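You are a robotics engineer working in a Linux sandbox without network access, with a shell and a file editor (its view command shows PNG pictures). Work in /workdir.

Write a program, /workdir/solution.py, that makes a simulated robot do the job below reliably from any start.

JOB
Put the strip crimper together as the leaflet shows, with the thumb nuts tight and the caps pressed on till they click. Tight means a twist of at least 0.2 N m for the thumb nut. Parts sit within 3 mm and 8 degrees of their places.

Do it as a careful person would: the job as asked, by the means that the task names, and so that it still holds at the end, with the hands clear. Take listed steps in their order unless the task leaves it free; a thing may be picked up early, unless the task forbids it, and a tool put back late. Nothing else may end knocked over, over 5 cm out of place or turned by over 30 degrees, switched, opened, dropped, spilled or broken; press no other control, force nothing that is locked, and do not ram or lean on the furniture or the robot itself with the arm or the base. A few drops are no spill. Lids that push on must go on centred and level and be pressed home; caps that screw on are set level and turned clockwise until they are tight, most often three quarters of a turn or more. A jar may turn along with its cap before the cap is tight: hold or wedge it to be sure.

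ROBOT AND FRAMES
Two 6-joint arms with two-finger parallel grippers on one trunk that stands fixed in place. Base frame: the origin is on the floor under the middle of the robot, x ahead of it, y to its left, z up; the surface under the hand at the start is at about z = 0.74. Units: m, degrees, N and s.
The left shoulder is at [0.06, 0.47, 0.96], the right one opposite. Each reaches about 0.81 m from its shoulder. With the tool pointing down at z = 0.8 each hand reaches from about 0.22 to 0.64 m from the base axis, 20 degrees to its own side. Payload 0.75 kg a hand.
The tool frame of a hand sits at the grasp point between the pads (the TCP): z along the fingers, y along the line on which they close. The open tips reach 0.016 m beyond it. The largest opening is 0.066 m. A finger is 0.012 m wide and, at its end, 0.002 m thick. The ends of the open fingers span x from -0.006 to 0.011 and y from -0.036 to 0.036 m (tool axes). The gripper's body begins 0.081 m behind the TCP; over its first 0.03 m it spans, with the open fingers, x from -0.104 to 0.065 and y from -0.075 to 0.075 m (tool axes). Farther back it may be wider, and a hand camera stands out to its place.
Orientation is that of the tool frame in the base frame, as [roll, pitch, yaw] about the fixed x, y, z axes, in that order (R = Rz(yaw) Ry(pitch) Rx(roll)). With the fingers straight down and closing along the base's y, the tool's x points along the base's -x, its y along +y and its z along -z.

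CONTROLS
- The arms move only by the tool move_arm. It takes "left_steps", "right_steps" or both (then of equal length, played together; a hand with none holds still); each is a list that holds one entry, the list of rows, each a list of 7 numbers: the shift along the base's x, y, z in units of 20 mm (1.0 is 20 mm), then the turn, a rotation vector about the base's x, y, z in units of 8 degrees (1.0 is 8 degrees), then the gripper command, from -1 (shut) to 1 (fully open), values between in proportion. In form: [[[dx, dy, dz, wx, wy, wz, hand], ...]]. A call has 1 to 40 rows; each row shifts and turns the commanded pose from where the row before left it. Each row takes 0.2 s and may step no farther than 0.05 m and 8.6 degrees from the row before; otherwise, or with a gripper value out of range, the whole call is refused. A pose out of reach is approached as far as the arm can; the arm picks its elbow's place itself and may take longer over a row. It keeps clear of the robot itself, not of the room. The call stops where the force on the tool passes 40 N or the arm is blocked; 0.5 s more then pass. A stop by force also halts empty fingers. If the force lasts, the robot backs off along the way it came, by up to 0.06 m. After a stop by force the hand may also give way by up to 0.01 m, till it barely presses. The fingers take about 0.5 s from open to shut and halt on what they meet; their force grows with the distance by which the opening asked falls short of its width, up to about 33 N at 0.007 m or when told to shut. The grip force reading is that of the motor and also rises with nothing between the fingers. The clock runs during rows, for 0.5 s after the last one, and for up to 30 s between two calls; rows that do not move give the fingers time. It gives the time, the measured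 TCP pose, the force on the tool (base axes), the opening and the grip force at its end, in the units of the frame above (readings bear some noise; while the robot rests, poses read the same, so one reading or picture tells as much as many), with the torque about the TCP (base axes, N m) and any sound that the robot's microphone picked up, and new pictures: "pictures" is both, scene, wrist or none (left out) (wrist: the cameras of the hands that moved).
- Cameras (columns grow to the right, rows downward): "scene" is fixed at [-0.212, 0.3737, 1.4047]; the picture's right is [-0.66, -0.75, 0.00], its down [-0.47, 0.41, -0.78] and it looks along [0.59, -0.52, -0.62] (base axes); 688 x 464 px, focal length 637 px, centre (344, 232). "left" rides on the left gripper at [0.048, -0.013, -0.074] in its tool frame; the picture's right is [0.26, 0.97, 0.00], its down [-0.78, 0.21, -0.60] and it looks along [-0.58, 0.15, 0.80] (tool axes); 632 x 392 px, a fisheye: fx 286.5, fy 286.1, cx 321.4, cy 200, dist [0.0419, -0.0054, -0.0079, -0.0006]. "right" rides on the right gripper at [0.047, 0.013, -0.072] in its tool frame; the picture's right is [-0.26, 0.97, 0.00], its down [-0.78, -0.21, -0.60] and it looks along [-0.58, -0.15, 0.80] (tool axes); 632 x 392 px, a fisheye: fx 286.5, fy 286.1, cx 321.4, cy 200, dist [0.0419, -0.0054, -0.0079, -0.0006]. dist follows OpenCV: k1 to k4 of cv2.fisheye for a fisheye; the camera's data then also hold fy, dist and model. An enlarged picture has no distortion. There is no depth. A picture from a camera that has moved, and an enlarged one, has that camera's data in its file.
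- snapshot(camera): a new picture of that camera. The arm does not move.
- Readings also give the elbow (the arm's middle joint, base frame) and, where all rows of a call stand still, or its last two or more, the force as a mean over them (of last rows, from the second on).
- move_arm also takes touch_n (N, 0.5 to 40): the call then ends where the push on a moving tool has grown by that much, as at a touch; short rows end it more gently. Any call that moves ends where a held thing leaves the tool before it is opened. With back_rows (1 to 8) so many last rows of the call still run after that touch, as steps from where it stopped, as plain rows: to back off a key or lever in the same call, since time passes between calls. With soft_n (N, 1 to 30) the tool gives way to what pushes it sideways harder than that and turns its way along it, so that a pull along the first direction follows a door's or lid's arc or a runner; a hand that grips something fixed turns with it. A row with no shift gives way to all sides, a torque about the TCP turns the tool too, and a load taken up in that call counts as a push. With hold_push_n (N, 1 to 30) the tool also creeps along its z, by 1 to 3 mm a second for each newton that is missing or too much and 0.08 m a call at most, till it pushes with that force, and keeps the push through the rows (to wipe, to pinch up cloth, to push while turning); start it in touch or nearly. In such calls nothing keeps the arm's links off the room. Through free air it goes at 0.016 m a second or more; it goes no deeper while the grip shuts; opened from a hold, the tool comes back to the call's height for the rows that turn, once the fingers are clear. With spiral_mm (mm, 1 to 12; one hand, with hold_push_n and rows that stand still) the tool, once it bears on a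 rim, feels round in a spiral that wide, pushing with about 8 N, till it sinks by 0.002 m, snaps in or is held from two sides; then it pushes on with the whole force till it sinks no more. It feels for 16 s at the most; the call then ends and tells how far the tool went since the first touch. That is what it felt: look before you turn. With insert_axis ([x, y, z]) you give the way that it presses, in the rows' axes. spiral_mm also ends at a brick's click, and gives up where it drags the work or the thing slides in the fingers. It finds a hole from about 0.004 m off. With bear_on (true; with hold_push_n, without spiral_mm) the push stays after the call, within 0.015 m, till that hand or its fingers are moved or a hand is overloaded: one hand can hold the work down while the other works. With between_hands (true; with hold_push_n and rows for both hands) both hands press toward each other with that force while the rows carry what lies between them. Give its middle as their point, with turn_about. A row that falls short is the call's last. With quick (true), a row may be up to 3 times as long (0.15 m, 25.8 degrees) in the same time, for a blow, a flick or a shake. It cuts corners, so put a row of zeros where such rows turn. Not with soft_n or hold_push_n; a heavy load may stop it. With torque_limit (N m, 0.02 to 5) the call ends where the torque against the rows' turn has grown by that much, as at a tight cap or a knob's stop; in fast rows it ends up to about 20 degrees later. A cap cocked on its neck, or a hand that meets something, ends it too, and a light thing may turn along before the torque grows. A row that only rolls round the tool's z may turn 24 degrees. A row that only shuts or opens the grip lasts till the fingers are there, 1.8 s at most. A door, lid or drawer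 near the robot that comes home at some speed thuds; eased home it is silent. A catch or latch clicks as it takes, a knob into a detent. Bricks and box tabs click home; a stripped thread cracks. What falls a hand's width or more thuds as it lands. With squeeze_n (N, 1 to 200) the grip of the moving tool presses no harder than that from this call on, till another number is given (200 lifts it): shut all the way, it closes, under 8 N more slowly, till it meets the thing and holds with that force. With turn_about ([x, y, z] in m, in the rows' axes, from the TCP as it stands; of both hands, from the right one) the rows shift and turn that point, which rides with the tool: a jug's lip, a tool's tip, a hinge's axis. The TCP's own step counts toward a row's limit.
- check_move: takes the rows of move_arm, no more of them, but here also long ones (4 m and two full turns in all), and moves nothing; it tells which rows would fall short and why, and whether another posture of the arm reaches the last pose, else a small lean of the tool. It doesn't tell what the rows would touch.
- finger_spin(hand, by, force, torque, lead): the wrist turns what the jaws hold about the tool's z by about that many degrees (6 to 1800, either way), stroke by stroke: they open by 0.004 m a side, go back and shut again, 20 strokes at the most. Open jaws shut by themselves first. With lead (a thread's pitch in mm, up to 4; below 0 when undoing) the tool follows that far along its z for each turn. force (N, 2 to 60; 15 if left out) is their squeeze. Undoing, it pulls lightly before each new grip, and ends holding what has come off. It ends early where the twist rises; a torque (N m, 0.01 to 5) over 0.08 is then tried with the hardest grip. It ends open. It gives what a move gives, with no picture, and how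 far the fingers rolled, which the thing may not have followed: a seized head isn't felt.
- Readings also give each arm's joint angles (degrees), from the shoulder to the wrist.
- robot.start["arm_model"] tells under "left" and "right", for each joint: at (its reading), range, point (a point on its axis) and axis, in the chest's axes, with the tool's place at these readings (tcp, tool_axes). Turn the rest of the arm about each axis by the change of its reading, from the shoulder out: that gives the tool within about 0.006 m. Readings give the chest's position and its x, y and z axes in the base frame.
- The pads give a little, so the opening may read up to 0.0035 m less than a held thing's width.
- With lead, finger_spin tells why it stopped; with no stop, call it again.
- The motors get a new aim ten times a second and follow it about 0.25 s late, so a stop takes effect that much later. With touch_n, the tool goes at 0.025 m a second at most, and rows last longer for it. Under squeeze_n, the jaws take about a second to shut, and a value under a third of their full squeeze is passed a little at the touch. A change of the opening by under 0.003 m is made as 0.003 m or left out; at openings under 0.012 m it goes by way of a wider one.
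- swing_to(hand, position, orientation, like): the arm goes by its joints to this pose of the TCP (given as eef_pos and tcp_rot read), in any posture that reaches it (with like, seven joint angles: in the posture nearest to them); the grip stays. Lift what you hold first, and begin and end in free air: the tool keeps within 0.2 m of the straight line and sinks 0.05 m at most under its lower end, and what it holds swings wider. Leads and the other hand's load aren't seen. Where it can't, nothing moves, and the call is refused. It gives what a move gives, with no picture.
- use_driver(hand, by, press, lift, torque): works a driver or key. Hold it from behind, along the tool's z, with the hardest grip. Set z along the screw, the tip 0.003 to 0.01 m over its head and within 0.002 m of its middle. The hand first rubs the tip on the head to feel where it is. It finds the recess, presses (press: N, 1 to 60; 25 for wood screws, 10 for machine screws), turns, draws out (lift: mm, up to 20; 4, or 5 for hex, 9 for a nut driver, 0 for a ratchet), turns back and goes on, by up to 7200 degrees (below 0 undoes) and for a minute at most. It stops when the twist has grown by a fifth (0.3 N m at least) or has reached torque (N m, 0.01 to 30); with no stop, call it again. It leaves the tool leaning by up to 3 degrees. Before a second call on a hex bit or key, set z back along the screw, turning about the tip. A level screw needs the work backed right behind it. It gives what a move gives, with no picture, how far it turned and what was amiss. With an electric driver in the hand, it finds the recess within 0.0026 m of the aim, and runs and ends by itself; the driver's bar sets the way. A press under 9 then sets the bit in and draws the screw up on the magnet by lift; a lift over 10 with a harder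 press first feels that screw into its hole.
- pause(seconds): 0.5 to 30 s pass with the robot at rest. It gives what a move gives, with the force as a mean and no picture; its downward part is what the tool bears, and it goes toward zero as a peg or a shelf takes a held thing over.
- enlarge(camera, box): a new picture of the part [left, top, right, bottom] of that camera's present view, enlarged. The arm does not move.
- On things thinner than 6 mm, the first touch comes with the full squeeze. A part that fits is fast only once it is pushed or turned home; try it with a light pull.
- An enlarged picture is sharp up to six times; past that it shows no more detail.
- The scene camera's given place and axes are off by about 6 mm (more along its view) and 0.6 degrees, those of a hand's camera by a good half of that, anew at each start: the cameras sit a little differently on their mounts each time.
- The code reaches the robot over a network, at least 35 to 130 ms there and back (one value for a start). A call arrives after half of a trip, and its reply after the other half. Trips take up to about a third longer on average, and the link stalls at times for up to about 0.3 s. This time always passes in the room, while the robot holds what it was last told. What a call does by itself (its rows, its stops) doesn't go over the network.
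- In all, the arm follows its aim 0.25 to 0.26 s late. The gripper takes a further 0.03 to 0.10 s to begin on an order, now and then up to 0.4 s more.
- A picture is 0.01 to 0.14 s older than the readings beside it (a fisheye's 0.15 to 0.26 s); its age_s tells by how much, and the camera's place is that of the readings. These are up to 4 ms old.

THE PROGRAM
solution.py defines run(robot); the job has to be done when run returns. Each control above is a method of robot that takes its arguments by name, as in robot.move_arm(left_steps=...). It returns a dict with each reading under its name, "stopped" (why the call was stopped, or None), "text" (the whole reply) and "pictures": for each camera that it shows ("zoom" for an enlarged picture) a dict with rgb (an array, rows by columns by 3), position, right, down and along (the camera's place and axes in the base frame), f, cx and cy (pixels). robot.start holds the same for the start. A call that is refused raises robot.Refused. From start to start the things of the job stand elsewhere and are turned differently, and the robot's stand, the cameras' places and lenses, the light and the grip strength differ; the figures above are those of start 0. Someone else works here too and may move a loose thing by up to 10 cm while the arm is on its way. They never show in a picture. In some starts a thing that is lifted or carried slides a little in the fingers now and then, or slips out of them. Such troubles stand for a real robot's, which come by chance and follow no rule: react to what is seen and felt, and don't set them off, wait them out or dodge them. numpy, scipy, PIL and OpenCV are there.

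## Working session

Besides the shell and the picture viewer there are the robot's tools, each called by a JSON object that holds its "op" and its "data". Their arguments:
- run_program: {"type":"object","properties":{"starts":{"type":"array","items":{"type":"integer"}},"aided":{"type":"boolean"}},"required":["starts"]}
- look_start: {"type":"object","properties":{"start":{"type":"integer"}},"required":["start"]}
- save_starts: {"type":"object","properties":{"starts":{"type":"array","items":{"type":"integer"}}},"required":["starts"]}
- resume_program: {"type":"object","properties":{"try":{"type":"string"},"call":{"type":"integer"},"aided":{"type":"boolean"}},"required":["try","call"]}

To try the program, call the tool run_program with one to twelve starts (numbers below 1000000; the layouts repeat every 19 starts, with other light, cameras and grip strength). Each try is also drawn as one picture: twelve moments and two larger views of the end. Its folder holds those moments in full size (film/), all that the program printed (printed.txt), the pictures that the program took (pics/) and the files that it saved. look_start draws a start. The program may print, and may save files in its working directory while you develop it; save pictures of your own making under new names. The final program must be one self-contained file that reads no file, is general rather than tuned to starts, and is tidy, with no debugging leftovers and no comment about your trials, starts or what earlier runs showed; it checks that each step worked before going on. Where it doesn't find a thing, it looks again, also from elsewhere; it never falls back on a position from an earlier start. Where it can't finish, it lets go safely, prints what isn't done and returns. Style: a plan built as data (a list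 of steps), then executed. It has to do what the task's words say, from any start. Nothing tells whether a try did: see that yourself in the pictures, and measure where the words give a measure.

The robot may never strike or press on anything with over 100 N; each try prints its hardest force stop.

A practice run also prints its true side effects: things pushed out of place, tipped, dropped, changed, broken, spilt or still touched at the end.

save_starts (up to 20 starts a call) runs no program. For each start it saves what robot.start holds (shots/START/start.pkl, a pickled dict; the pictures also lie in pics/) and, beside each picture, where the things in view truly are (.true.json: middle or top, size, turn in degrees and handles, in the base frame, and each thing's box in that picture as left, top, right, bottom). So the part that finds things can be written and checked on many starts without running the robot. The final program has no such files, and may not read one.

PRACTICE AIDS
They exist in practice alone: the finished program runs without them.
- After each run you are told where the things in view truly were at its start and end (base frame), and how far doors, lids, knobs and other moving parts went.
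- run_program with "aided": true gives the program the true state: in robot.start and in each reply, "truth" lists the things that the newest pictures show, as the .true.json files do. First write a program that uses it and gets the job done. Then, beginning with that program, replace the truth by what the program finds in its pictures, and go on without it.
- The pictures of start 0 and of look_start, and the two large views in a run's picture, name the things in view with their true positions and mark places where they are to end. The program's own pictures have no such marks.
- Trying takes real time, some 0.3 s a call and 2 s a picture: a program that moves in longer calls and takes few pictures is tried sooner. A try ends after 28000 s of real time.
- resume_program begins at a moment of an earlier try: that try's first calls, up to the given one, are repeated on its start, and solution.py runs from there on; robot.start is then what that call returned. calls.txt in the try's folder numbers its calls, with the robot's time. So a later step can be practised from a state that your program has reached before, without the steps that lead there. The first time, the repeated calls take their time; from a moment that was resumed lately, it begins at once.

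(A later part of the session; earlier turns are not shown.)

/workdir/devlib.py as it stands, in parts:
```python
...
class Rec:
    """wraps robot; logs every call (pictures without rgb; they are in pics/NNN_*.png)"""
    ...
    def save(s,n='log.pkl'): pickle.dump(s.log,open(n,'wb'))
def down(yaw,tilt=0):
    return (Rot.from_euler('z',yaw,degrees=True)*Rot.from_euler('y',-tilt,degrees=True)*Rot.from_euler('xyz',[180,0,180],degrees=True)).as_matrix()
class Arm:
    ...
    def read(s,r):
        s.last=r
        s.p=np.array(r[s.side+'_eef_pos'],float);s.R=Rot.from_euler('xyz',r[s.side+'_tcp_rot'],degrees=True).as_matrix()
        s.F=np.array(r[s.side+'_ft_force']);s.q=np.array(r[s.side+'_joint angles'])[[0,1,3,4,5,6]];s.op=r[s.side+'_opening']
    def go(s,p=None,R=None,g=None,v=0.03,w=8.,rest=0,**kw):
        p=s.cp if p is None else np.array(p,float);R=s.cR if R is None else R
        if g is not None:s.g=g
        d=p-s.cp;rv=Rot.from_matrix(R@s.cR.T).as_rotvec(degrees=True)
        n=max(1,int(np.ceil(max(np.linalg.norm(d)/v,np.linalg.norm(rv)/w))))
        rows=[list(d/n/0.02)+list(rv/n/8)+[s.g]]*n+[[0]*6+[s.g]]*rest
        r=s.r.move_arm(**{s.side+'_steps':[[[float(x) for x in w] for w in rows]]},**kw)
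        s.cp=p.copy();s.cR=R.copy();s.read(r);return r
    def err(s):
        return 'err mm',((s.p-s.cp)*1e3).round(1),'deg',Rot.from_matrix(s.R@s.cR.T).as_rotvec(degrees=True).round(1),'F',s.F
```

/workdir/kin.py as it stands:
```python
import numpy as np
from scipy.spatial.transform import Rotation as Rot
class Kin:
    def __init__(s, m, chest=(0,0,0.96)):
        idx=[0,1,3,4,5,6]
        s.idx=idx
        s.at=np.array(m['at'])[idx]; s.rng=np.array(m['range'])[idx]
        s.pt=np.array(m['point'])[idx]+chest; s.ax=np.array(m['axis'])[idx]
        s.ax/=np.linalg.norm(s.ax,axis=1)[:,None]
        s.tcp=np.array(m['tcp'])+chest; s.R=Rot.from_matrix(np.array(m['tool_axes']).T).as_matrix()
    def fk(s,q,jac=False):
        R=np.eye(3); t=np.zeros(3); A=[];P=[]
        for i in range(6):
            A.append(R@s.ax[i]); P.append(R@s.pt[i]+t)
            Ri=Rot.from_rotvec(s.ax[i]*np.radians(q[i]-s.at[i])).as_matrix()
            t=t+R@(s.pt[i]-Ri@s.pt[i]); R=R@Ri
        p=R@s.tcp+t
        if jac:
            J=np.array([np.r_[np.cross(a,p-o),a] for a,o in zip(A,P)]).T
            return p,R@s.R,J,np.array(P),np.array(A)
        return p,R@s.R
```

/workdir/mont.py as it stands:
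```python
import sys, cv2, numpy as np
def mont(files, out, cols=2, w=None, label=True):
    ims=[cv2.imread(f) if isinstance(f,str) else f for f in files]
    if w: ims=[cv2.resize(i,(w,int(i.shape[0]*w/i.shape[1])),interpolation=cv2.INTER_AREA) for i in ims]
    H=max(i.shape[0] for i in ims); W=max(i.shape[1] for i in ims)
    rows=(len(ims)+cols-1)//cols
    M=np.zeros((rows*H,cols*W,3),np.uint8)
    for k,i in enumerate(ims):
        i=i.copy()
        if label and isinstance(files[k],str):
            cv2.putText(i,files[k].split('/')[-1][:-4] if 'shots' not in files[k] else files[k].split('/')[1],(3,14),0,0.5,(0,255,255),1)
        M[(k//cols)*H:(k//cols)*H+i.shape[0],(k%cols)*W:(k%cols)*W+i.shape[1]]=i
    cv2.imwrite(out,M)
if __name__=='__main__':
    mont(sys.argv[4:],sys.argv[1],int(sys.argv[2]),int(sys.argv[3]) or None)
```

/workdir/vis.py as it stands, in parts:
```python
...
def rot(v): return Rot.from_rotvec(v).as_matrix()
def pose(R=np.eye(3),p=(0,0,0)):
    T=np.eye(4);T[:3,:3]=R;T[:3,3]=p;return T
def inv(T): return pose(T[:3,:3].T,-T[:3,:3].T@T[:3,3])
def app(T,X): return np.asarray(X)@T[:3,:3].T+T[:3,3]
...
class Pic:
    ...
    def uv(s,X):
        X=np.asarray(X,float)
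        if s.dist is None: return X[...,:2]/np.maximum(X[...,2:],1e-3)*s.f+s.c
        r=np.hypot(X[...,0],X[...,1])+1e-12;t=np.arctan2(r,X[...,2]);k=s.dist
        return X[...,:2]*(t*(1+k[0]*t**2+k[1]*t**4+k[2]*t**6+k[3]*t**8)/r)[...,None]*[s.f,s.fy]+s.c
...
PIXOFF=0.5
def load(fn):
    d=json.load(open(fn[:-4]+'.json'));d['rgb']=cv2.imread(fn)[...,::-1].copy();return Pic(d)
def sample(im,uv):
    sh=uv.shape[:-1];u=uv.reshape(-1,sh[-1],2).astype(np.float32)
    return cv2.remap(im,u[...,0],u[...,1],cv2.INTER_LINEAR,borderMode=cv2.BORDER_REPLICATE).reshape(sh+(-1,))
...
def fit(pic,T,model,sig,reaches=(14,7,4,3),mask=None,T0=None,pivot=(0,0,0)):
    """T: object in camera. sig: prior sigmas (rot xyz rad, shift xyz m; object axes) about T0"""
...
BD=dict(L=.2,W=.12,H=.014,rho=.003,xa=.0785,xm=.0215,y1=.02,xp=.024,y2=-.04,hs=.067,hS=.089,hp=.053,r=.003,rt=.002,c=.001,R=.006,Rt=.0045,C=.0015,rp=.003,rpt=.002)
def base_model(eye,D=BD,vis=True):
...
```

View /workdir/tmp/a.png

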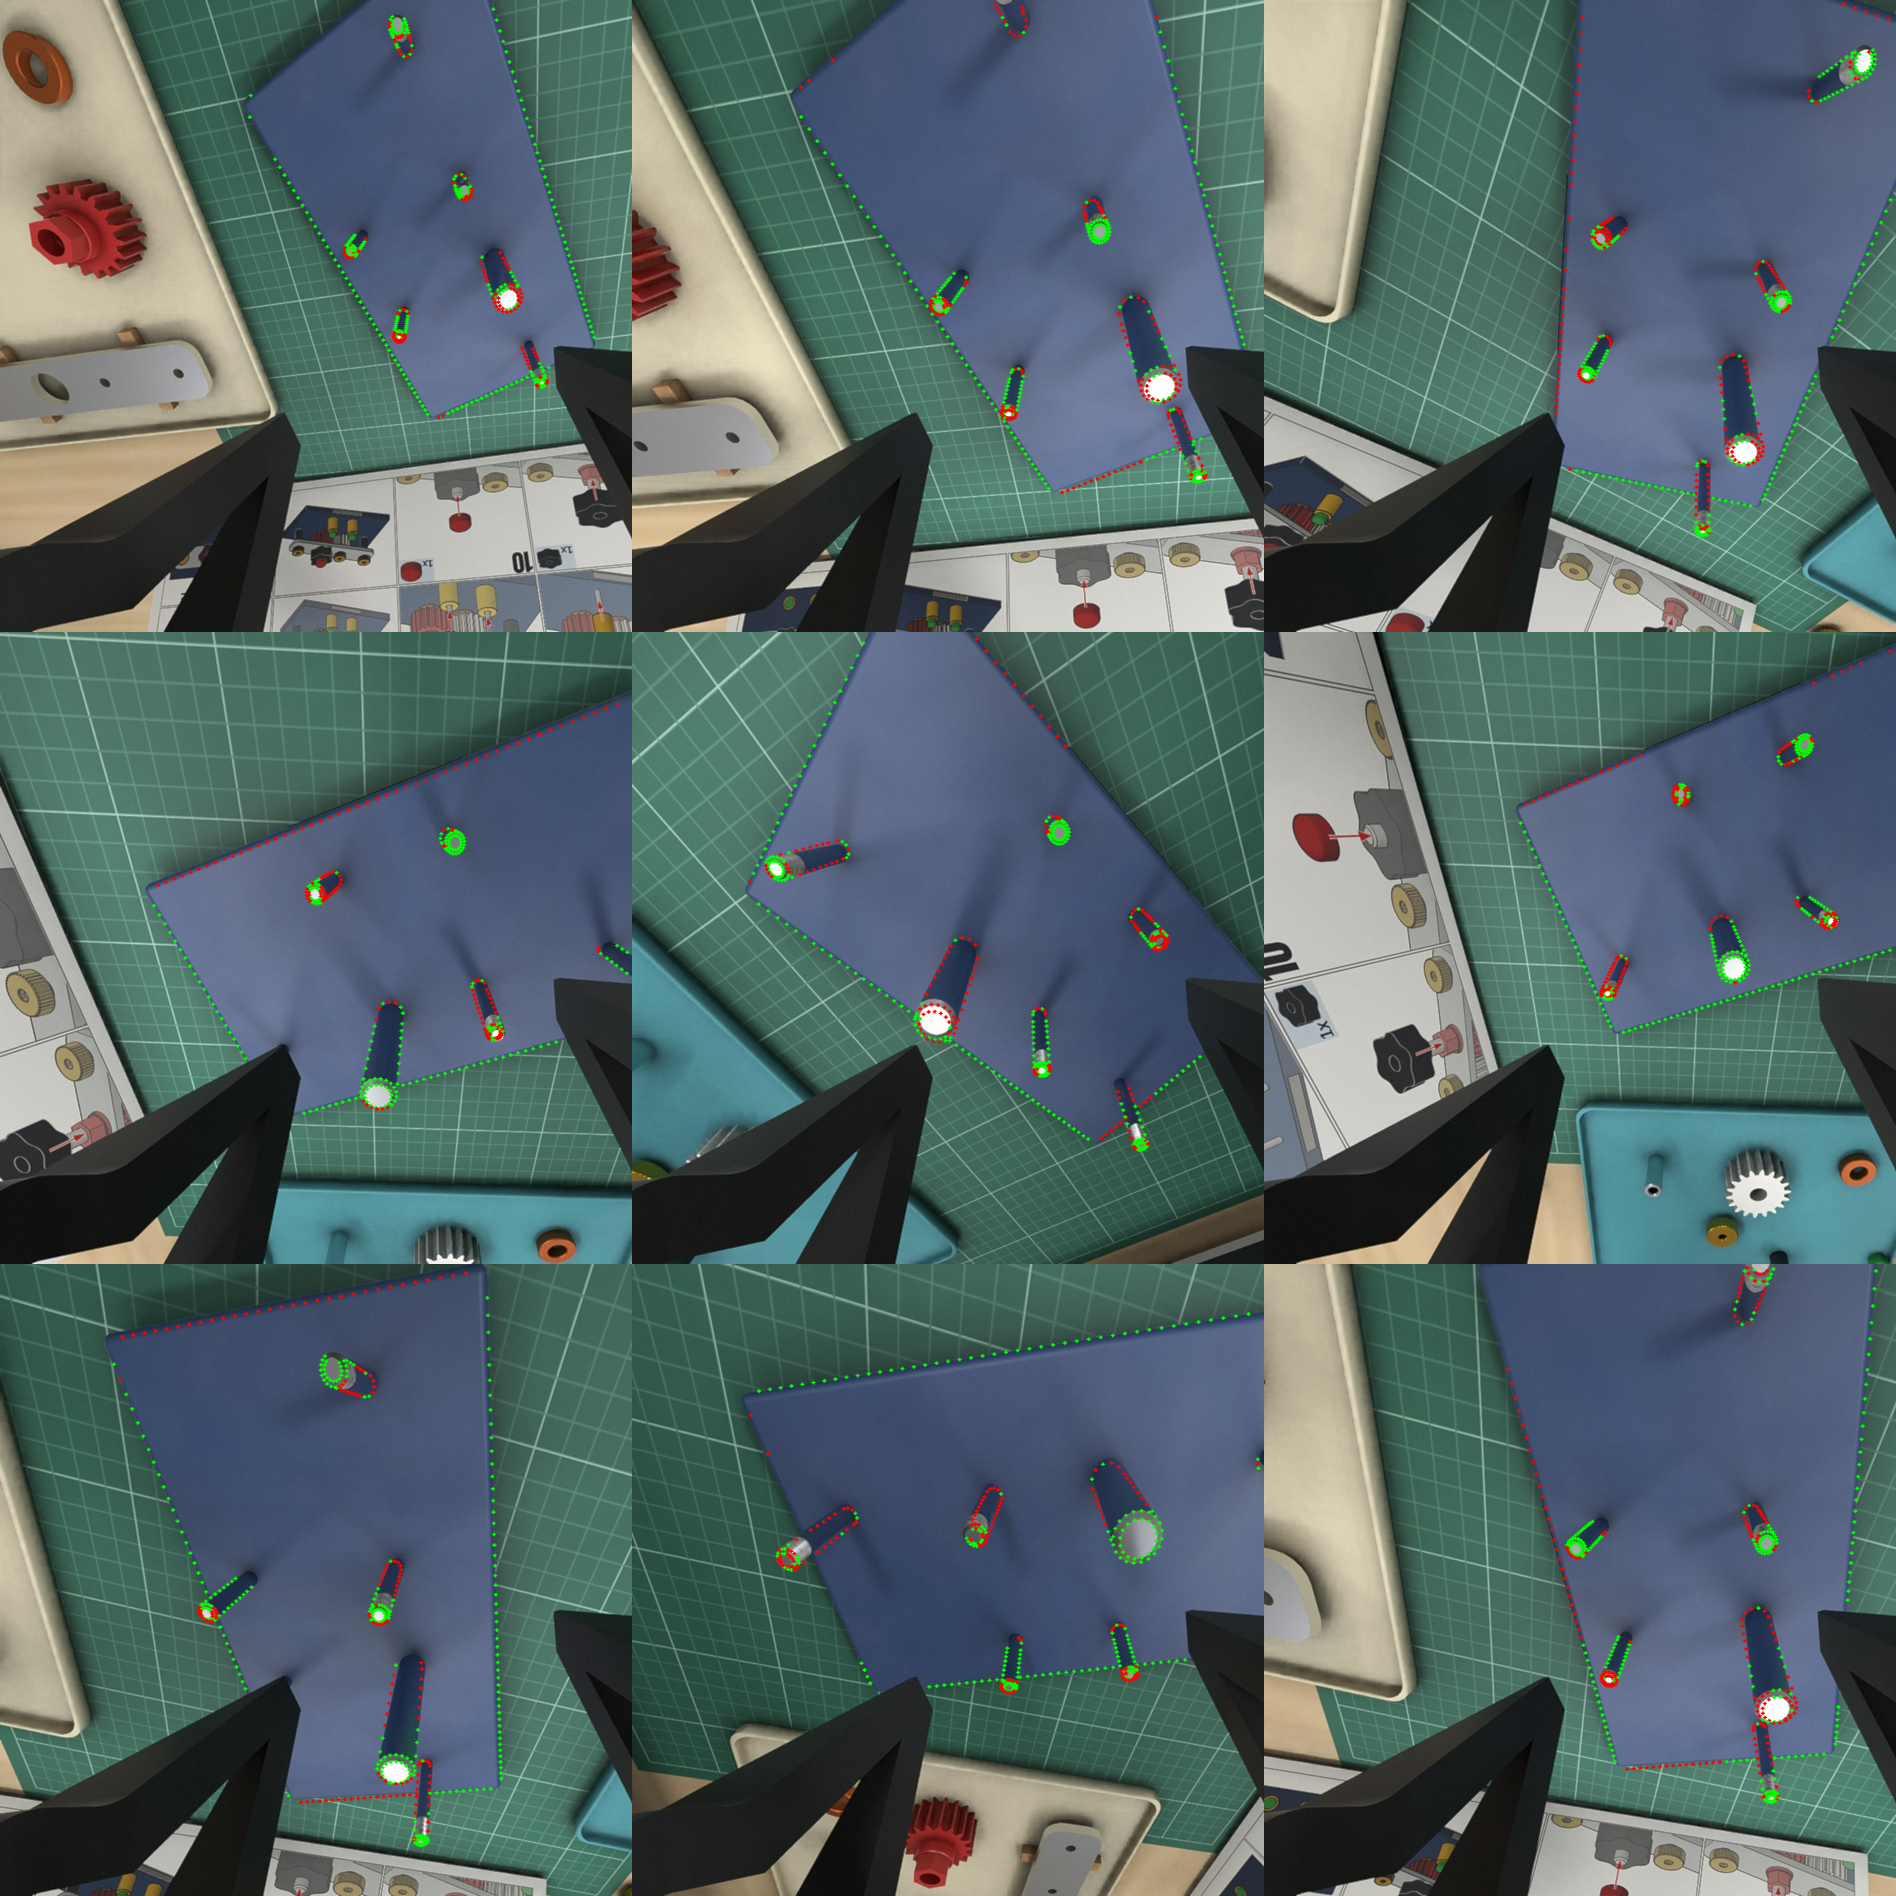

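```bash
cd /workdir; cat > t2.py <<'E'
from vis import *
import glob,pickle,sys
from scipy.optimize import least_squares
from mont import mont
np.set_printoptions(precision=2,suppress=True,linewidth=160)
Ts=pickle.load(open('tmp/T1.pkl','rb'));fns=list(Ts)
fn='runs/002_start0/pics/004_zoom.png';TB=pose(rot(Z*np.radians(20)),[.406,-.259,.74])
pics={f:load(f) for f in fns+[fn]}
pic=pics[fn];Ts[fn]=inv(pic.T)@pose(rot(Z*np.radians(19.2)),[.4171,-.2748,.74]);fns.append(fn)
D=dict(BD);keys=[k for k in D if k not in('L',)]
for it,reach in enumerate([(10,),(8,),(6,),(5,),(4,),(3,),(3,)]):
    obs=[]
    for f in fns:
        pic=pics[f];dark=cv2.dilate((pic.V.max(2)<45).astype(np.uint8),np.ones((9,9)))
        mask=lambda X,u:sample(dark,u[None])[0,:,0]>0
        r=fit(pic,Ts[f],lambda eye:base_model(eye,D),[.1]*3+[.01]*3,reach,mask)
        eye=inv(Ts[f])[:3,3];full=base_model(eye,D,False)
        idx=[np.argmin(np.linalg.norm(full['X']-x,axis=1)) for x in r['e']['X']]
        ok=r['w']>.01
        obs.append((np.array(idx)[ok],r['pts'][ok],r['n'][ok],eye));Ts[f]=r['T']
    def res(x):
        DD=dict(D);DD.update({k:D[k]+x[i]*1e-3 for i,k in enumerate(keys)});out=[x[:len(keys)]*.05,x[-3:]*1e-3]
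        for j,(f,(idx,pts,n,eye)) in enumerate(zip(fns,obs)):
            p=x[len(keys)+6*j:][:6]*1e-3;T=Ts[f]@pose(rot(p[:3]*10),p[3:])
            u=pics[f].uv(app(T,base_model(eye,DD,False)['X'][idx]))
            if j<9: u=(u-pics[f].c)*(1+x[-3]*1e-3*FREE)+pics[f].c+x[-2:]*FREE
            out.append(((u-pts)*n).sum(1))
        return np.concatenate(out)
    FREE=float(it==6)
    s=least_squares(res,np.zeros(len(keys)+6*len(fns)+3),loss='cauchy',f_scale=max(.4,reach[0]/8),max_nfev=12,diff_step=None)
    x=s.x
    if not FREE:
      D.update({k:D[k]+x[i]*1e-3 for i,k in enumerate(keys)})
      for j,f in enumerate(fns):
        p=x[len(keys)+6*j:][:6]*1e-3;Ts[f]=Ts[f]@pose(rot(p[:3]*10),p[3:])
    print(it,np.median(abs(s.fun)).round(3),{k:round(float(v*1e3),2) for k,v in D.items()} if it>3 else '',x[-3:])
pickle.dump((Ts,D),open('tmp/T2.pkl','wb'))
E
time python3 t2.py
```

```text
0 0.22  [-0. -0. -0.]
1 0.143  [-0.  0. -0.]
2 0.127  [ 0.  0. -0.]
3 0.122  [-0. -0. -0.]
4 0.116 {'L': 200.0, 'W': 119.98, 'H': 14.4, 'rho': 2.91, 'xa': 78.08, 'xm': 21.82, 'y1': 22.05, 'xp': 23.53, 'y2': -38.01, 'hs': 67.46, 'hS': 87.47, 'hp': 53.49, 'r': 2.96, 'rt': 1.99, 'c': 1.26, 'R': 5.94, 'Rt': 4.53, 'C': 1.68, 'rp': 2.95, 'rpt': 1.98} [0. 0. 0.]
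5 0.107 {'L': 200.0, 'W': 119.98, 'H': 14.41, 'rho': 2.93, 'xa': 78.08, 'xm': 21.82, 'y1': 22.05, 'xp': 23.53, 'y2': -38.02, 'hs': 67.45, 'hS': 87.47, 'hp': 53.48, 'r': 2.96, 'rt': 1.98, 'c': 1.24, 'R': 5.94, 'Rt': 4.53, 'C': 1.65, 'rp': 2.95, 'rpt': 1.98} [ 0. -0. -0.]
6 0.107 {'L': 200.0, 'W': 119.98, 'H': 14.41, 'rho': 2.93, 'xa': 78.08, 'xm': 21.82, 'y1': 22.05, 'xp': 23.53, 'y2': -38.02, 'hs': 67.45, 'hS': 87.47, 'hp': 53.48, 'r': 2.96, 'rt': 1.98, 'c': 1.24, 'R': 5.94, 'Rt': 4.53, 'C': 1.65, 'rp': 2.95, 'rpt': 1.98} [0.92 0.11 0.3 ]
real	0m50.850s
user	0m55.258s
sys	0m0.137s
```

```bash
cd /workdir
cat > solution.py <<'E'
import sys,os
sys.path.insert(0,'/workdir')
from devlib import *
from kin import Kin
def run(robot):
    t0=time.time()
    robot=Rec(robot)
    a=Arm(robot,'right');k=Kin(robot.start['arm_model']['right'])
    def ik(p,R,q):
        q=np.array(q,float)
        for _ in range(20):
            pp,RR,J,_,_=k.fk(q,True);q+=np.degrees(np.linalg.solve(J,np.r_[p-pp,Rot.from_matrix(R@RR.T).as_rotvec()]))
        return q
    def path(qs):
        rows=[]
        for q in qs:
            p,R=k.fk(q);rows.append([float(x) for x in list((p-a.cp)/.02)+list(Rot.from_matrix(R@a.cR.T).as_rotvec(degrees=True)/8)+[1]]);a.cp,a.cR=p,R
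        a.read(robot.move_arm(right_steps=[rows]))
    def pic(tag): 
        robot.tag=tag;robot.enlarge(camera='right',box=[150,0,470,240]);robot.tag=None
    b=[t for t in robot.start['truth'] if t['name']=='crimper base'][0]
    B=np.array(b['centre'][:2]+[0]);az=np.degrees(np.arctan2(B[1]+.47,B[0]-.06))
    for yaw,dx,dy,z,tilt in [(0,0,0,1.0,0),(70,0,0,.95,0),(140,0,0,.89,0),(60,-.03,.03,.88,20),(0,-.05,0,.87,20),(-70,0,-.03,.88,0),(-140,0.0,0,.9,0),(-50,-.04,-.05,.9,10),(0,0,0,.88,0)]:
        a.go(B+[dx,dy,z],down(az+yaw,tilt),rest=1);pic('big')
    q0=ik(a.cp,a.cR,a.q)
    for n,d in enumerate([[1,0,0,0,0,0],[0,1,-1,0,0,0],[0,0,0,2,2,3]]):
        d=np.array(d,float)
        for s in (1.5,.75,0,-.75,-1.5,-.75,0):
            path([q0+s*d]*2);print(n,s,(ik(a.p,a.R,q0)-q0).round(2));pic('small')
    for amp in (1.,-1.):
        A=np.array([1,1,1,2,2,2])*amp
        path([q0+A*(1-i/8)*(-1)**i for i in range(8) for _ in (0,1)]+[q0]);print('dither',(ik(a.p,a.R,q0)-q0).round(2),*a.err());pic('dither')
    a.read(robot.pause(seconds=5));print('pause',(ik(a.p,a.R,q0)-q0).round(2))
    robot.save();print(time.time()-t0,t0%10000)
E
```

```text
(no output)
```

{"op": "run_program", "data": {"starts": [0,1,5,12], "aided": true}}

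```text
start 0: the program crashed; ended at 47 s after 61 calls; force stops 0; side effects: none; picture: runs/005_start0/film.png
truly, at the start (base frame, m): crimper base middle [0.406, -0.259, 0.784], turned 20.0 degrees; steel bush middle [0.455, -0.065, 0.761], turned -90.0 degrees; bronze collar middle [0.305, -0.065, 0.748], turned -90.0 degrees; spacer sleeve middle [0.348, 0.04, 0.761], turned -151.0 degrees; guide roller middle [0.344, 0.198, 0.755], turned 31.0 degrees; bronze collar middle [0.305, -0.445, 0.748], turned -90.0 degrees; spacer sleeve middle [0.305, -0.497, 0.761], turned -90.0 degrees; guide roller middle [0.271, -0.604, 0.759], turned -167.0 degrees; plain fluted roller middle [0.38, -0.055, 0.756], turned -90.0 degrees; driving roller middle [0.372, -0.455, 0.767], turned -90.0 degrees; bridge plate middle [0.46, -0.525, 0.756], turned -90.0 degrees; turning knob middle [0.365, -0.593, 0.754], turned -17.0 degrees; guide cap middle [0.261, 0.039, 0.75], turned -29.0 degrees; guide cap middle [0.313, -0.681, 0.746], turned 174.0 degrees; thumb nut middle [0.291, 0.193, 0.747], turned 144.0 degrees; thumb nut middle [0.401, 0.002, 0.751], turned -63.0 degrees
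truly, at the end (base frame, m): crimper base middle [0.406, -0.259, 0.784], turned 20.0 degrees; steel bush middle [0.455, -0.065, 0.761], turned -90.0 degrees; bronze collar middle [0.305, -0.065, 0.748], turned -90.0 degrees; spacer sleeve middle [0.348, 0.04, 0.761], turned -151.0 degrees; guide roller middle [0.344, 0.198, 0.755], turned 31.0 degrees; bronze collar middle [0.305, -0.445, 0.748], turned -90.0 degrees; spacer sleeve middle [0.305, -0.497, 0.761], turned -90.0 degrees; guide roller middle [0.271, -0.604, 0.759], turned -167.0 degrees; plain fluted roller middle [0.38, -0.055, 0.756], turned -90.0 degrees; driving roller middle [0.372, -0.455, 0.767], turned -90.0 degrees; bridge plate middle [0.46, -0.525, 0.756], turned -90.0 degrees; turning knob middle [0.365, -0.593, 0.754], turned -17.0 degrees; guide cap middle [0.261, 0.039, 0.75], turned -29.0 degrees; guide cap middle [0.313, -0.681, 0.746], turned 174.0 degrees; thumb nut middle [0.291, 0.193, 0.747], turned 144.0 degrees; thumb nut middle [0.401, 0.002, 0.751], turned -63.0 degrees
0 1.5 [ 0.66 -0.69  1.49  1.04 -0.69 -1.29]
0 0.75 [ 0.21 -0.45  1.05  0.8  -0.29 -1.22]
0 0 [-0.5  -0.49  1.02  0.92 -0.21 -1.28]
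0 -0.75 [-1.17 -0.39  0.92  0.8  -0.22 -1.1 ]
0 -1.5 [-2.1  -0.43  0.98  1.03 -0.24 -1.24]
0 -0.75 [-1.52 -0.41  0.93  1.04 -0.21 -1.16]
0 0 [-0.67 -0.46  1.01  0.92 -0.34 -1.06]
1 1.5 [-0.66  0.83 -0.21  0.92 -0.31 -1.05]
1 0.75 [-0.63  0.86 -0.19  0.92 -0.35 -1.02]
1 0 [-0.62  0.84  0.35  0.91 -0.28 -1.  ]
1 -0.75 [-0.61  0.12  0.84  0.91 -0.25 -1.09]
1 -1.5 [-0.6  -0.65  1.68  0.91 -0.22 -1.09]
1 -0.75 [-0.6  -0.66  1.7   0.91 -0.23 -1.08]
1 0 [-0.64 -0.63  1.36  0.92 -0.22 -1.12]
2 1.5 [-0.6  -0.66  1.2   3.48  2.64  3.48]
2 0.75 [-0.72 -0.57  1.05  2.72  1.65  1.27]
2 0 [-0.71 -0.54  0.87  1.26  0.48 -0.95]
2 -0.75 [-0.72 -0.47  0.78 -0.17 -1.22 -3.45]
2 -1.5 [-0.7  -0.39  0.68 -1.48 -2.63 -5.73]
2 -0.75 [-0.71 -0.43  0.77 -0.59 -1.68 -3.92]
2 0 [-0.64 -0.38  0.66  0.92 -0.16 -1.63]
Traceback (most recent call last):
  File "solution.py", line 32, in run
    path([q0+A*(1-i/8)*(-1)**i for i in range(8) for _ in (0,1)]+[q0]);print('dither',(ik(a.p,a.R,q0)-q0).round(2),*a.err());pic('dither')
    ~~~~^^^^^^^^^^^^^^^^^^^^^^^^^^^^^^^^^^^^^^^^^^^^^^^^^^^^^^^^^^^^^^
  File "solution.py", line 18, in path
    a.read(robot.move_arm(right_steps=[rows]))
           ~~~~~~~~~~~~~~^^^^^^^^^^^^^^^^^^^^
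  File "/workdir/devlib.py", line 15, in g
    t=time.time(); r=f(**kw); d=s._strip(r); d['wall']=time.time()-t; d['tag']=s.tag; s.log.append((n,kw,d)); return r
                     ~^^^^^^
Refused: row 3 steps farther than a row can; nothing moved

start 1: the program crashed; ended at 45 s after 61 calls; force stops 0; side effects: none; picture: runs/005_start1/film.png
truly, at the start (base frame, m): crimper base middle [0.381, -0.162, 0.784], turned -135.0 degrees; steel bush middle [0.502, 0.034, 0.761], turned -89.0 degrees; bronze collar middle [0.352, 0.032, 0.748], turned -89.0 degrees; spacer sleeve middle [0.316, 0.199, 0.761], turned -167.0 degrees; guide roller middle [0.311, 0.129, 0.759], turned 145.0 degrees; bronze collar middle [0.355, -0.345, 0.748], turned -90.0 degrees; spacer sleeve middle [0.355, -0.397, 0.761], turned -90.0 degrees; guide roller middle [0.32, -0.526, 0.759], turned -74.0 degrees; plain fluted roller middle [0.427, 0.043, 0.756], turned -89.0 degrees; driving roller middle [0.422, -0.355, 0.767], turned -90.0 degrees; bridge plate middle [0.51, -0.425, 0.756], turned -90.0 degrees; turning knob middle [0.414, -0.445, 0.754], turned -48.0 degrees; guide cap middle [0.388, 0.107, 0.75], turned 68.0 degrees; guide cap middle [0.41, -0.507, 0.75], turned -131.0 degrees; thumb nut middle [0.385, 0.159, 0.751], turned 11.0 degrees; thumb nut middle [0.319, 0.28, 0.747], turned 73.0 degrees
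truly, at the end (base frame, m): crimper base middle [0.381, -0.162, 0.784], turned -135.0 degrees; steel bush middle [0.502, 0.034, 0.761], turned -89.0 degrees; bronze collar middle [0.352, 0.032, 0.748], turned -89.0 degrees; spacer sleeve middle [0.316, 0.199, 0.761], turned -167.0 degrees; guide roller middle [0.311, 0.129, 0.759], turned 145.0 degrees; bronze collar middle [0.355, -0.345, 0.748], turned -90.0 degrees; spacer sleeve middle [0.355, -0.397, 0.761], turned -90.0 degrees; guide roller middle [0.32, -0.526, 0.759], turned -74.0 degrees; plain fluted roller middle [0.427, 0.043, 0.756], turned -89.0 degrees; driving roller middle [0.422, -0.355, 0.767], turned -90.0 degrees; bridge plate middle [0.51, -0.425, 0.756], turned -90.0 degrees; turning knob middle [0.414, -0.445, 0.754], turned -48.0 degrees; guide cap middle [0.388, 0.107, 0.75], turned 68.0 degrees; guide cap middle [0.41, -0.507, 0.75], turned -131.0 degrees; thumb nut middle [0.385, 0.159, 0.751], turned 11.0 degrees; thumb nut middle [0.319, 0.28, 0.747], turned 73.0 degrees
0 1.5 [ 0.92 -0.67  1.09  1.   -0.01 -0.9 ]
0 0.75 [ 0.43 -0.61  0.93  0.99  0.19 -0.89]
0 0 [-0.32 -0.33  0.55  0.99  0.29 -0.84]
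0 -0.75 [-1.12 -0.36  0.63  0.99  0.25 -0.83]
0 -1.5 [-1.89 -0.33  0.52  0.99  0.31 -0.91]
0 -0.75 [-1.48 -0.31  0.45  0.99  0.57 -0.89]
0 0 [-0.88 -0.37  0.55  0.99  0.43 -0.99]
1 1.5 [-0.83  0.61 -0.32  0.99  0.32 -0.94]
1 0.75 [-0.83  0.63 -0.36  0.99  0.34 -1.04]
1 0 [-0.85  0.67 -0.05  0.98  0.39 -1.05]
1 -0.75 [-0.82  0.06  0.73  0.98  0.33 -1.03]
1 -1.5 [-0.85 -0.59  1.4   0.98  0.31 -1.06]
1 -0.75 [-0.78 -0.63  1.43  0.98  0.21 -1.09]
1 0 [-0.74 -0.53  0.78  0.99  0.27 -1.05]
2 1.5 [-0.68 -0.38  0.61  3.68  3.14  3.41]
2 0.75 [-0.62 -0.34  0.38  2.31  2.29  1.87]
2 0 [-0.62 -0.36  0.42  0.99  0.95 -0.53]
2 -0.75 [-0.62 -0.37  0.35 -0.31 -0.4  -3.07]
2 -1.5 [-0.61 -0.34  0.34 -1.9  -2.08 -5.6 ]
2 -0.75 [-0.61 -0.34  0.34 -0.93 -1.16 -3.58]
2 0 [-0.65 -0.28  0.21  0.99  0.48 -1.16]
Traceback (most recent call last):
  File "solution.py", line 32, in run
    path([q0+A*(1-i/8)*(-1)**i for i in range(8) for _ in (0,1)]+[q0]);print('dither',(ik(a.p,a.R,q0)-q0).round(2),*a.err());pic('dither')
    ~~~~^^^^^^^^^^^^^^^^^^^^^^^^^^^^^^^^^^^^^^^^^^^^^^^^^^^^^^^^^^^^^^
  File "solution.py", line 18, in path
    a.read(robot.move_arm(right_steps=[rows]))
           ~~~~~~~~~~~~~~^^^^^^^^^^^^^^^^^^^^
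  File "/workdir/devlib.py", line 15, in g
    t=time.time(); r=f(**kw); d=s._strip(r); d['wall']=time.time()-t; d['tag']=s.tag; s.log.append((n,kw,d)); return r
                     ~^^^^^^
Refused: row 3 steps farther than a row can; nothing moved

start 5: the program crashed; ended at 47 s after 61 calls; force stops 0; side effects: none; picture: runs/005_start5/film.png
truly, at the start (base frame, m): crimper base middle [0.324, -0.247, 0.784], turned -50.0 degrees; steel bush middle [0.455, -0.065, 0.761], turned -90.0 degrees; bronze collar middle [0.305, -0.065, 0.748], turned -90.0 degrees; spacer sleeve middle [0.348, 0.211, 0.757], turned -102.0 degrees; guide roller middle [0.41, 0.195, 0.755], turned 71.0 degrees; bronze collar middle [0.295, -0.441, 0.748], turned -89.0 degrees; spacer sleeve middle [0.296, -0.493, 0.761], turned -89.0 degrees; guide roller middle [0.318, -0.533, 0.759], turned 159.0 degrees; plain fluted roller middle [0.38, -0.055, 0.756], turned -90.0 degrees; driving roller middle [0.362, -0.449, 0.767], turned -89.0 degrees; bridge plate middle [0.451, -0.518, 0.756], turned -89.0 degrees; turning knob middle [0.391, -0.715, 0.75], turned -4.0 degrees; guide cap middle [0.388, 0.006, 0.75], turned -29.0 degrees; guide cap middle [0.408, -0.607, 0.75], turned -150.0 degrees; thumb nut middle [0.348, 0.033, 0.751], turned 112.0 degrees; thumb nut middle [0.373, 0.115, 0.751], turned -54.0 degrees
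truly, at the end (base frame, m): crimper base middle [0.324, -0.247, 0.784], turned -50.0 degrees; steel bush middle [0.455, -0.065, 0.761], turned -90.0 degrees; bronze collar middle [0.305, -0.065, 0.748], turned -90.0 degrees; spacer sleeve middle [0.348, 0.211, 0.757], turned -102.0 degrees; guide roller middle [0.41, 0.195, 0.755], turned 71.0 degrees; bronze collar middle [0.295, -0.441, 0.748], turned -89.0 degrees; spacer sleeve middle [0.296, -0.493, 0.761], turned -89.0 degrees; guide roller middle [0.318, -0.533, 0.759], turned 159.0 degrees; plain fluted roller middle [0.38, -0.055, 0.756], turned -90.0 degrees; driving roller middle [0.362, -0.449, 0.767], turned -89.0 degrees; bridge plate middle [0.451, -0.518, 0.756], turned -89.0 degrees; turning knob middle [0.391, -0.715, 0.75], turned -4.0 degrees; guide cap middle [0.388, 0.006, 0.75], turned -29.0 degrees; guide cap middle [0.408, -0.607, 0.75], turned -150.0 degrees; thumb nut middle [0.348, 0.033, 0.751], turned 112.0 degrees; thumb nut middle [0.373, 0.115, 0.751], turned -54.0 degrees
0 1.5 [ 0.6  -0.9   0.83  0.97  0.08 -1.36]
0 0.75 [ 0.22 -0.89  0.78  0.97  0.13 -1.54]
0 0 [-0.55 -0.89  0.75  0.85  0.15 -1.24]
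0 -0.75 [-1.2  -0.91  0.8   0.85  0.02 -1.2 ]
0 -1.5 [-2.   -0.86  0.74  0.85 -0.06 -1.2 ]
0 -0.75 [-1.71 -0.71  0.71  0.97  0.11 -1.27]
0 0 [-0.94 -0.74  0.68  0.97  0.17 -1.3 ]
1 1.5 [-0.84  0.5  -0.42  0.96  0.23 -1.29]
1 0.75 [-0.86  0.55 -0.58  0.96  0.25 -1.32]
1 0 [-0.86  0.27  0.14  0.96  0.2  -1.31]
1 -0.75 [-0.88 -0.5   0.84  0.96  0.07 -1.34]
1 -1.5 [-0.87 -1.1   1.45  0.96  0.17 -1.32]
1 -0.75 [-0.87 -1.11  1.44  0.96  0.19 -1.32]
1 0 [-0.88 -0.96  0.87  0.97  0.2  -1.34]
2 1.5 [-0.82 -0.78  0.71  3.7   2.65  3.12]
2 0.75 [-0.8  -0.76  0.64  2.47  1.95  1.16]
2 0 [-0.8  -0.72  0.62  1.08  0.41 -0.92]
2 -0.75 [-0.79 -0.76  0.65 -0.15 -1.3  -3.32]
2 -1.5 [-0.76 -0.72  0.61 -1.65 -2.26 -5.97]
2 -0.75 [-0.76 -0.67  0.54 -0.58 -1.71 -3.82]
2 0 [-0.79 -0.61  0.5   0.84  0.32 -1.47]
Traceback (most recent call last):
  File "solution.py", line 32, in run
    path([q0+A*(1-i/8)*(-1)**i for i in range(8) for _ in (0,1)]+[q0]);print('dither',(ik(a.p,a.R,q0)-q0).round(2),*a.err());pic('dither')
    ~~~~^^^^^^^^^^^^^^^^^^^^^^^^^^^^^^^^^^^^^^^^^^^^^^^^^^^^^^^^^^^^^^
  File "solution.py", line 18, in path
    a.read(robot.move_arm(right_steps=[rows]))
           ~~~~~~~~~~~~~~^^^^^^^^^^^^^^^^^^^^
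  File "/workdir/devlib.py", line 15, in g
    t=time.time(); r=f(**kw); d=s._strip(r); d['wall']=time.time()-t; d['tag']=s.tag; s.log.append((n,kw,d)); return r
                     ~^^^^^^
Refused: row 3 steps farther than a row can; nothing moved

start 12: the program crashed; ended at 47 s after 61 calls; force stops 0; side effects: none; picture: runs/005_start12/film.png
truly, at the start (base frame, m): crimper base middle [0.495, -0.268, 0.784], turned 9.0 degrees; steel bush middle [0.565, -0.071, 0.761], turned -90.0 degrees; bronze collar middle [0.415, -0.072, 0.748], turned -90.0 degrees; spacer sleeve middle [0.372, 0.095, 0.761], turned -27.0 degrees; guide roller middle [0.42, 0.211, 0.755], turned -156.0 degrees; bronze collar middle [0.406, -0.427, 0.748], turned -93.0 degrees; spacer sleeve middle [0.404, -0.479, 0.761], turned -93.0 degrees; guide roller middle [0.472, -0.507, 0.759], turned 38.0 degrees; plain fluted roller middle [0.49, -0.061, 0.756], turned -90.0 degrees; driving roller middle [0.473, -0.441, 0.767], turned -93.0 degrees; bridge plate middle [0.557, -0.515, 0.756], turned -93.0 degrees; turning knob middle [0.366, -0.685, 0.75], turned 144.0 degrees; guide cap middle [0.321, 0.061, 0.746], turned 172.0 degrees; guide cap middle [0.477, -0.689, 0.746], turned 5.0 degrees; thumb nut middle [0.407, 0.006, 0.751], turned 18.0 degrees; thumb nut middle [0.316, 0.106, 0.747], turned -27.0 degrees
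truly, at the end (base frame, m): crimper base middle [0.495, -0.268, 0.784], turned 9.0 degrees; steel bush middle [0.565, -0.071, 0.761], turned -90.0 degrees; bronze collar middle [0.415, -0.072, 0.748], turned -90.0 degrees; spacer sleeve middle [0.372, 0.095, 0.761], turned -27.0 degrees; guide roller middle [0.42, 0.211, 0.755], turned -156.0 degrees; bronze collar middle [0.406, -0.427, 0.748], turned -93.0 degrees; spacer sleeve middle [0.404, -0.479, 0.761], turned -93.0 degrees; guide roller middle [0.472, -0.507, 0.759], turned 38.0 degrees; plain fluted roller middle [0.49, -0.061, 0.756], turned -90.0 degrees; driving roller middle [0.473, -0.441, 0.767], turned -93.0 degrees; bridge plate middle [0.557, -0.515, 0.756], turned -93.0 degrees; turning knob middle [0.366, -0.685, 0.75], turned 144.0 degrees; guide cap middle [0.321, 0.061, 0.746], turned 172.0 degrees; guide cap middle [0.477, -0.689, 0.746], turned 5.0 degrees; thumb nut middle [0.407, 0.006, 0.751], turned 18.0 degrees; thumb nut middle [0.316, 0.106, 0.747], turned -27.0 degrees
0 1.5 [ 1.1  -0.43  0.97  0.65 -0.53 -0.43]
0 0.75 [ 0.61 -0.19  0.58  0.64 -0.08 -0.62]
0 0 [-0.16 -0.19  0.59  0.65 -0.4  -0.6 ]
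0 -0.75 [-1.02 -0.17  0.56  0.65 -0.19 -0.55]
0 -1.5 [-1.77 -0.16  0.56  0.65 -0.5  -0.6 ]
0 -0.75 [-1.33 -0.24  0.69  0.65 -0.34 -0.56]
0 0 [-0.57 -0.19  0.65  0.65 -0.36 -0.71]
1 1.5 [-0.48  1.08 -0.41  0.54 -0.27 -0.67]
1 0.75 [-0.47  1.1  -0.46  0.54 -0.24 -0.66]
1 0 [-0.47  1.03  0.19  0.53 -0.31 -0.66]
1 -0.75 [-0.49  0.52  0.76  0.53 -0.28 -0.68]
1 -1.5 [-0.46 -0.27  1.59  0.53 -0.32 -0.65]
1 -0.75 [-0.46 -0.28  1.59  0.53 -0.3  -0.65]
1 0 [-0.48 -0.32  1.15  0.53 -0.33 -0.67]
2 1.5 [-0.46 -0.25  0.97  3.39  2.44  4.03]
2 0.75 [-0.45 -0.24  0.91  1.81  1.36  1.93]
2 0 [-0.45 -0.26  0.92  0.75  0.04 -0.72]
2 -0.75 [-0.47 -0.24  0.63 -0.93 -1.23 -2.5 ]
2 -1.5 [-0.47 -0.22  0.59 -2.08 -3.37 -5.38]
2 -0.75 [-0.48 -0.28  0.72 -1.1  -2.09 -2.83]
2 0 [-0.47 -0.26  0.67  0.32 -0.31 -0.88]
Traceback (most recent call last):
  File "solution.py", line 32, in run
    path([q0+A*(1-i/8)*(-1)**i for i in range(8) for _ in (0,1)]+[q0]);print('dither',(ik(a.p,a.R,q0)-q0).round(2),*a.err());pic('dither')
    ~~~~^^^^^^^^^^^^^^^^^^^^^^^^^^^^^^^^^^^^^^^^^^^^^^^^^^^^^^^^^^^^^^
  File "solution.py", line 18, in path
    a.read(robot.move_arm(right_steps=[rows]))
           ~~~~~~~~~~~~~~^^^^^^^^^^^^^^^^^^^^
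  File "/workdir/devlib.py", line 15, in g
    t=time.time(); r=f(**kw); d=s._strip(r); d['wall']=time.time()-t; d['tag']=s.tag; s.log.append((n,kw,d)); return r
                     ~^^^^^^
Refused: row 3 steps farther than a row can; nothing moved
```

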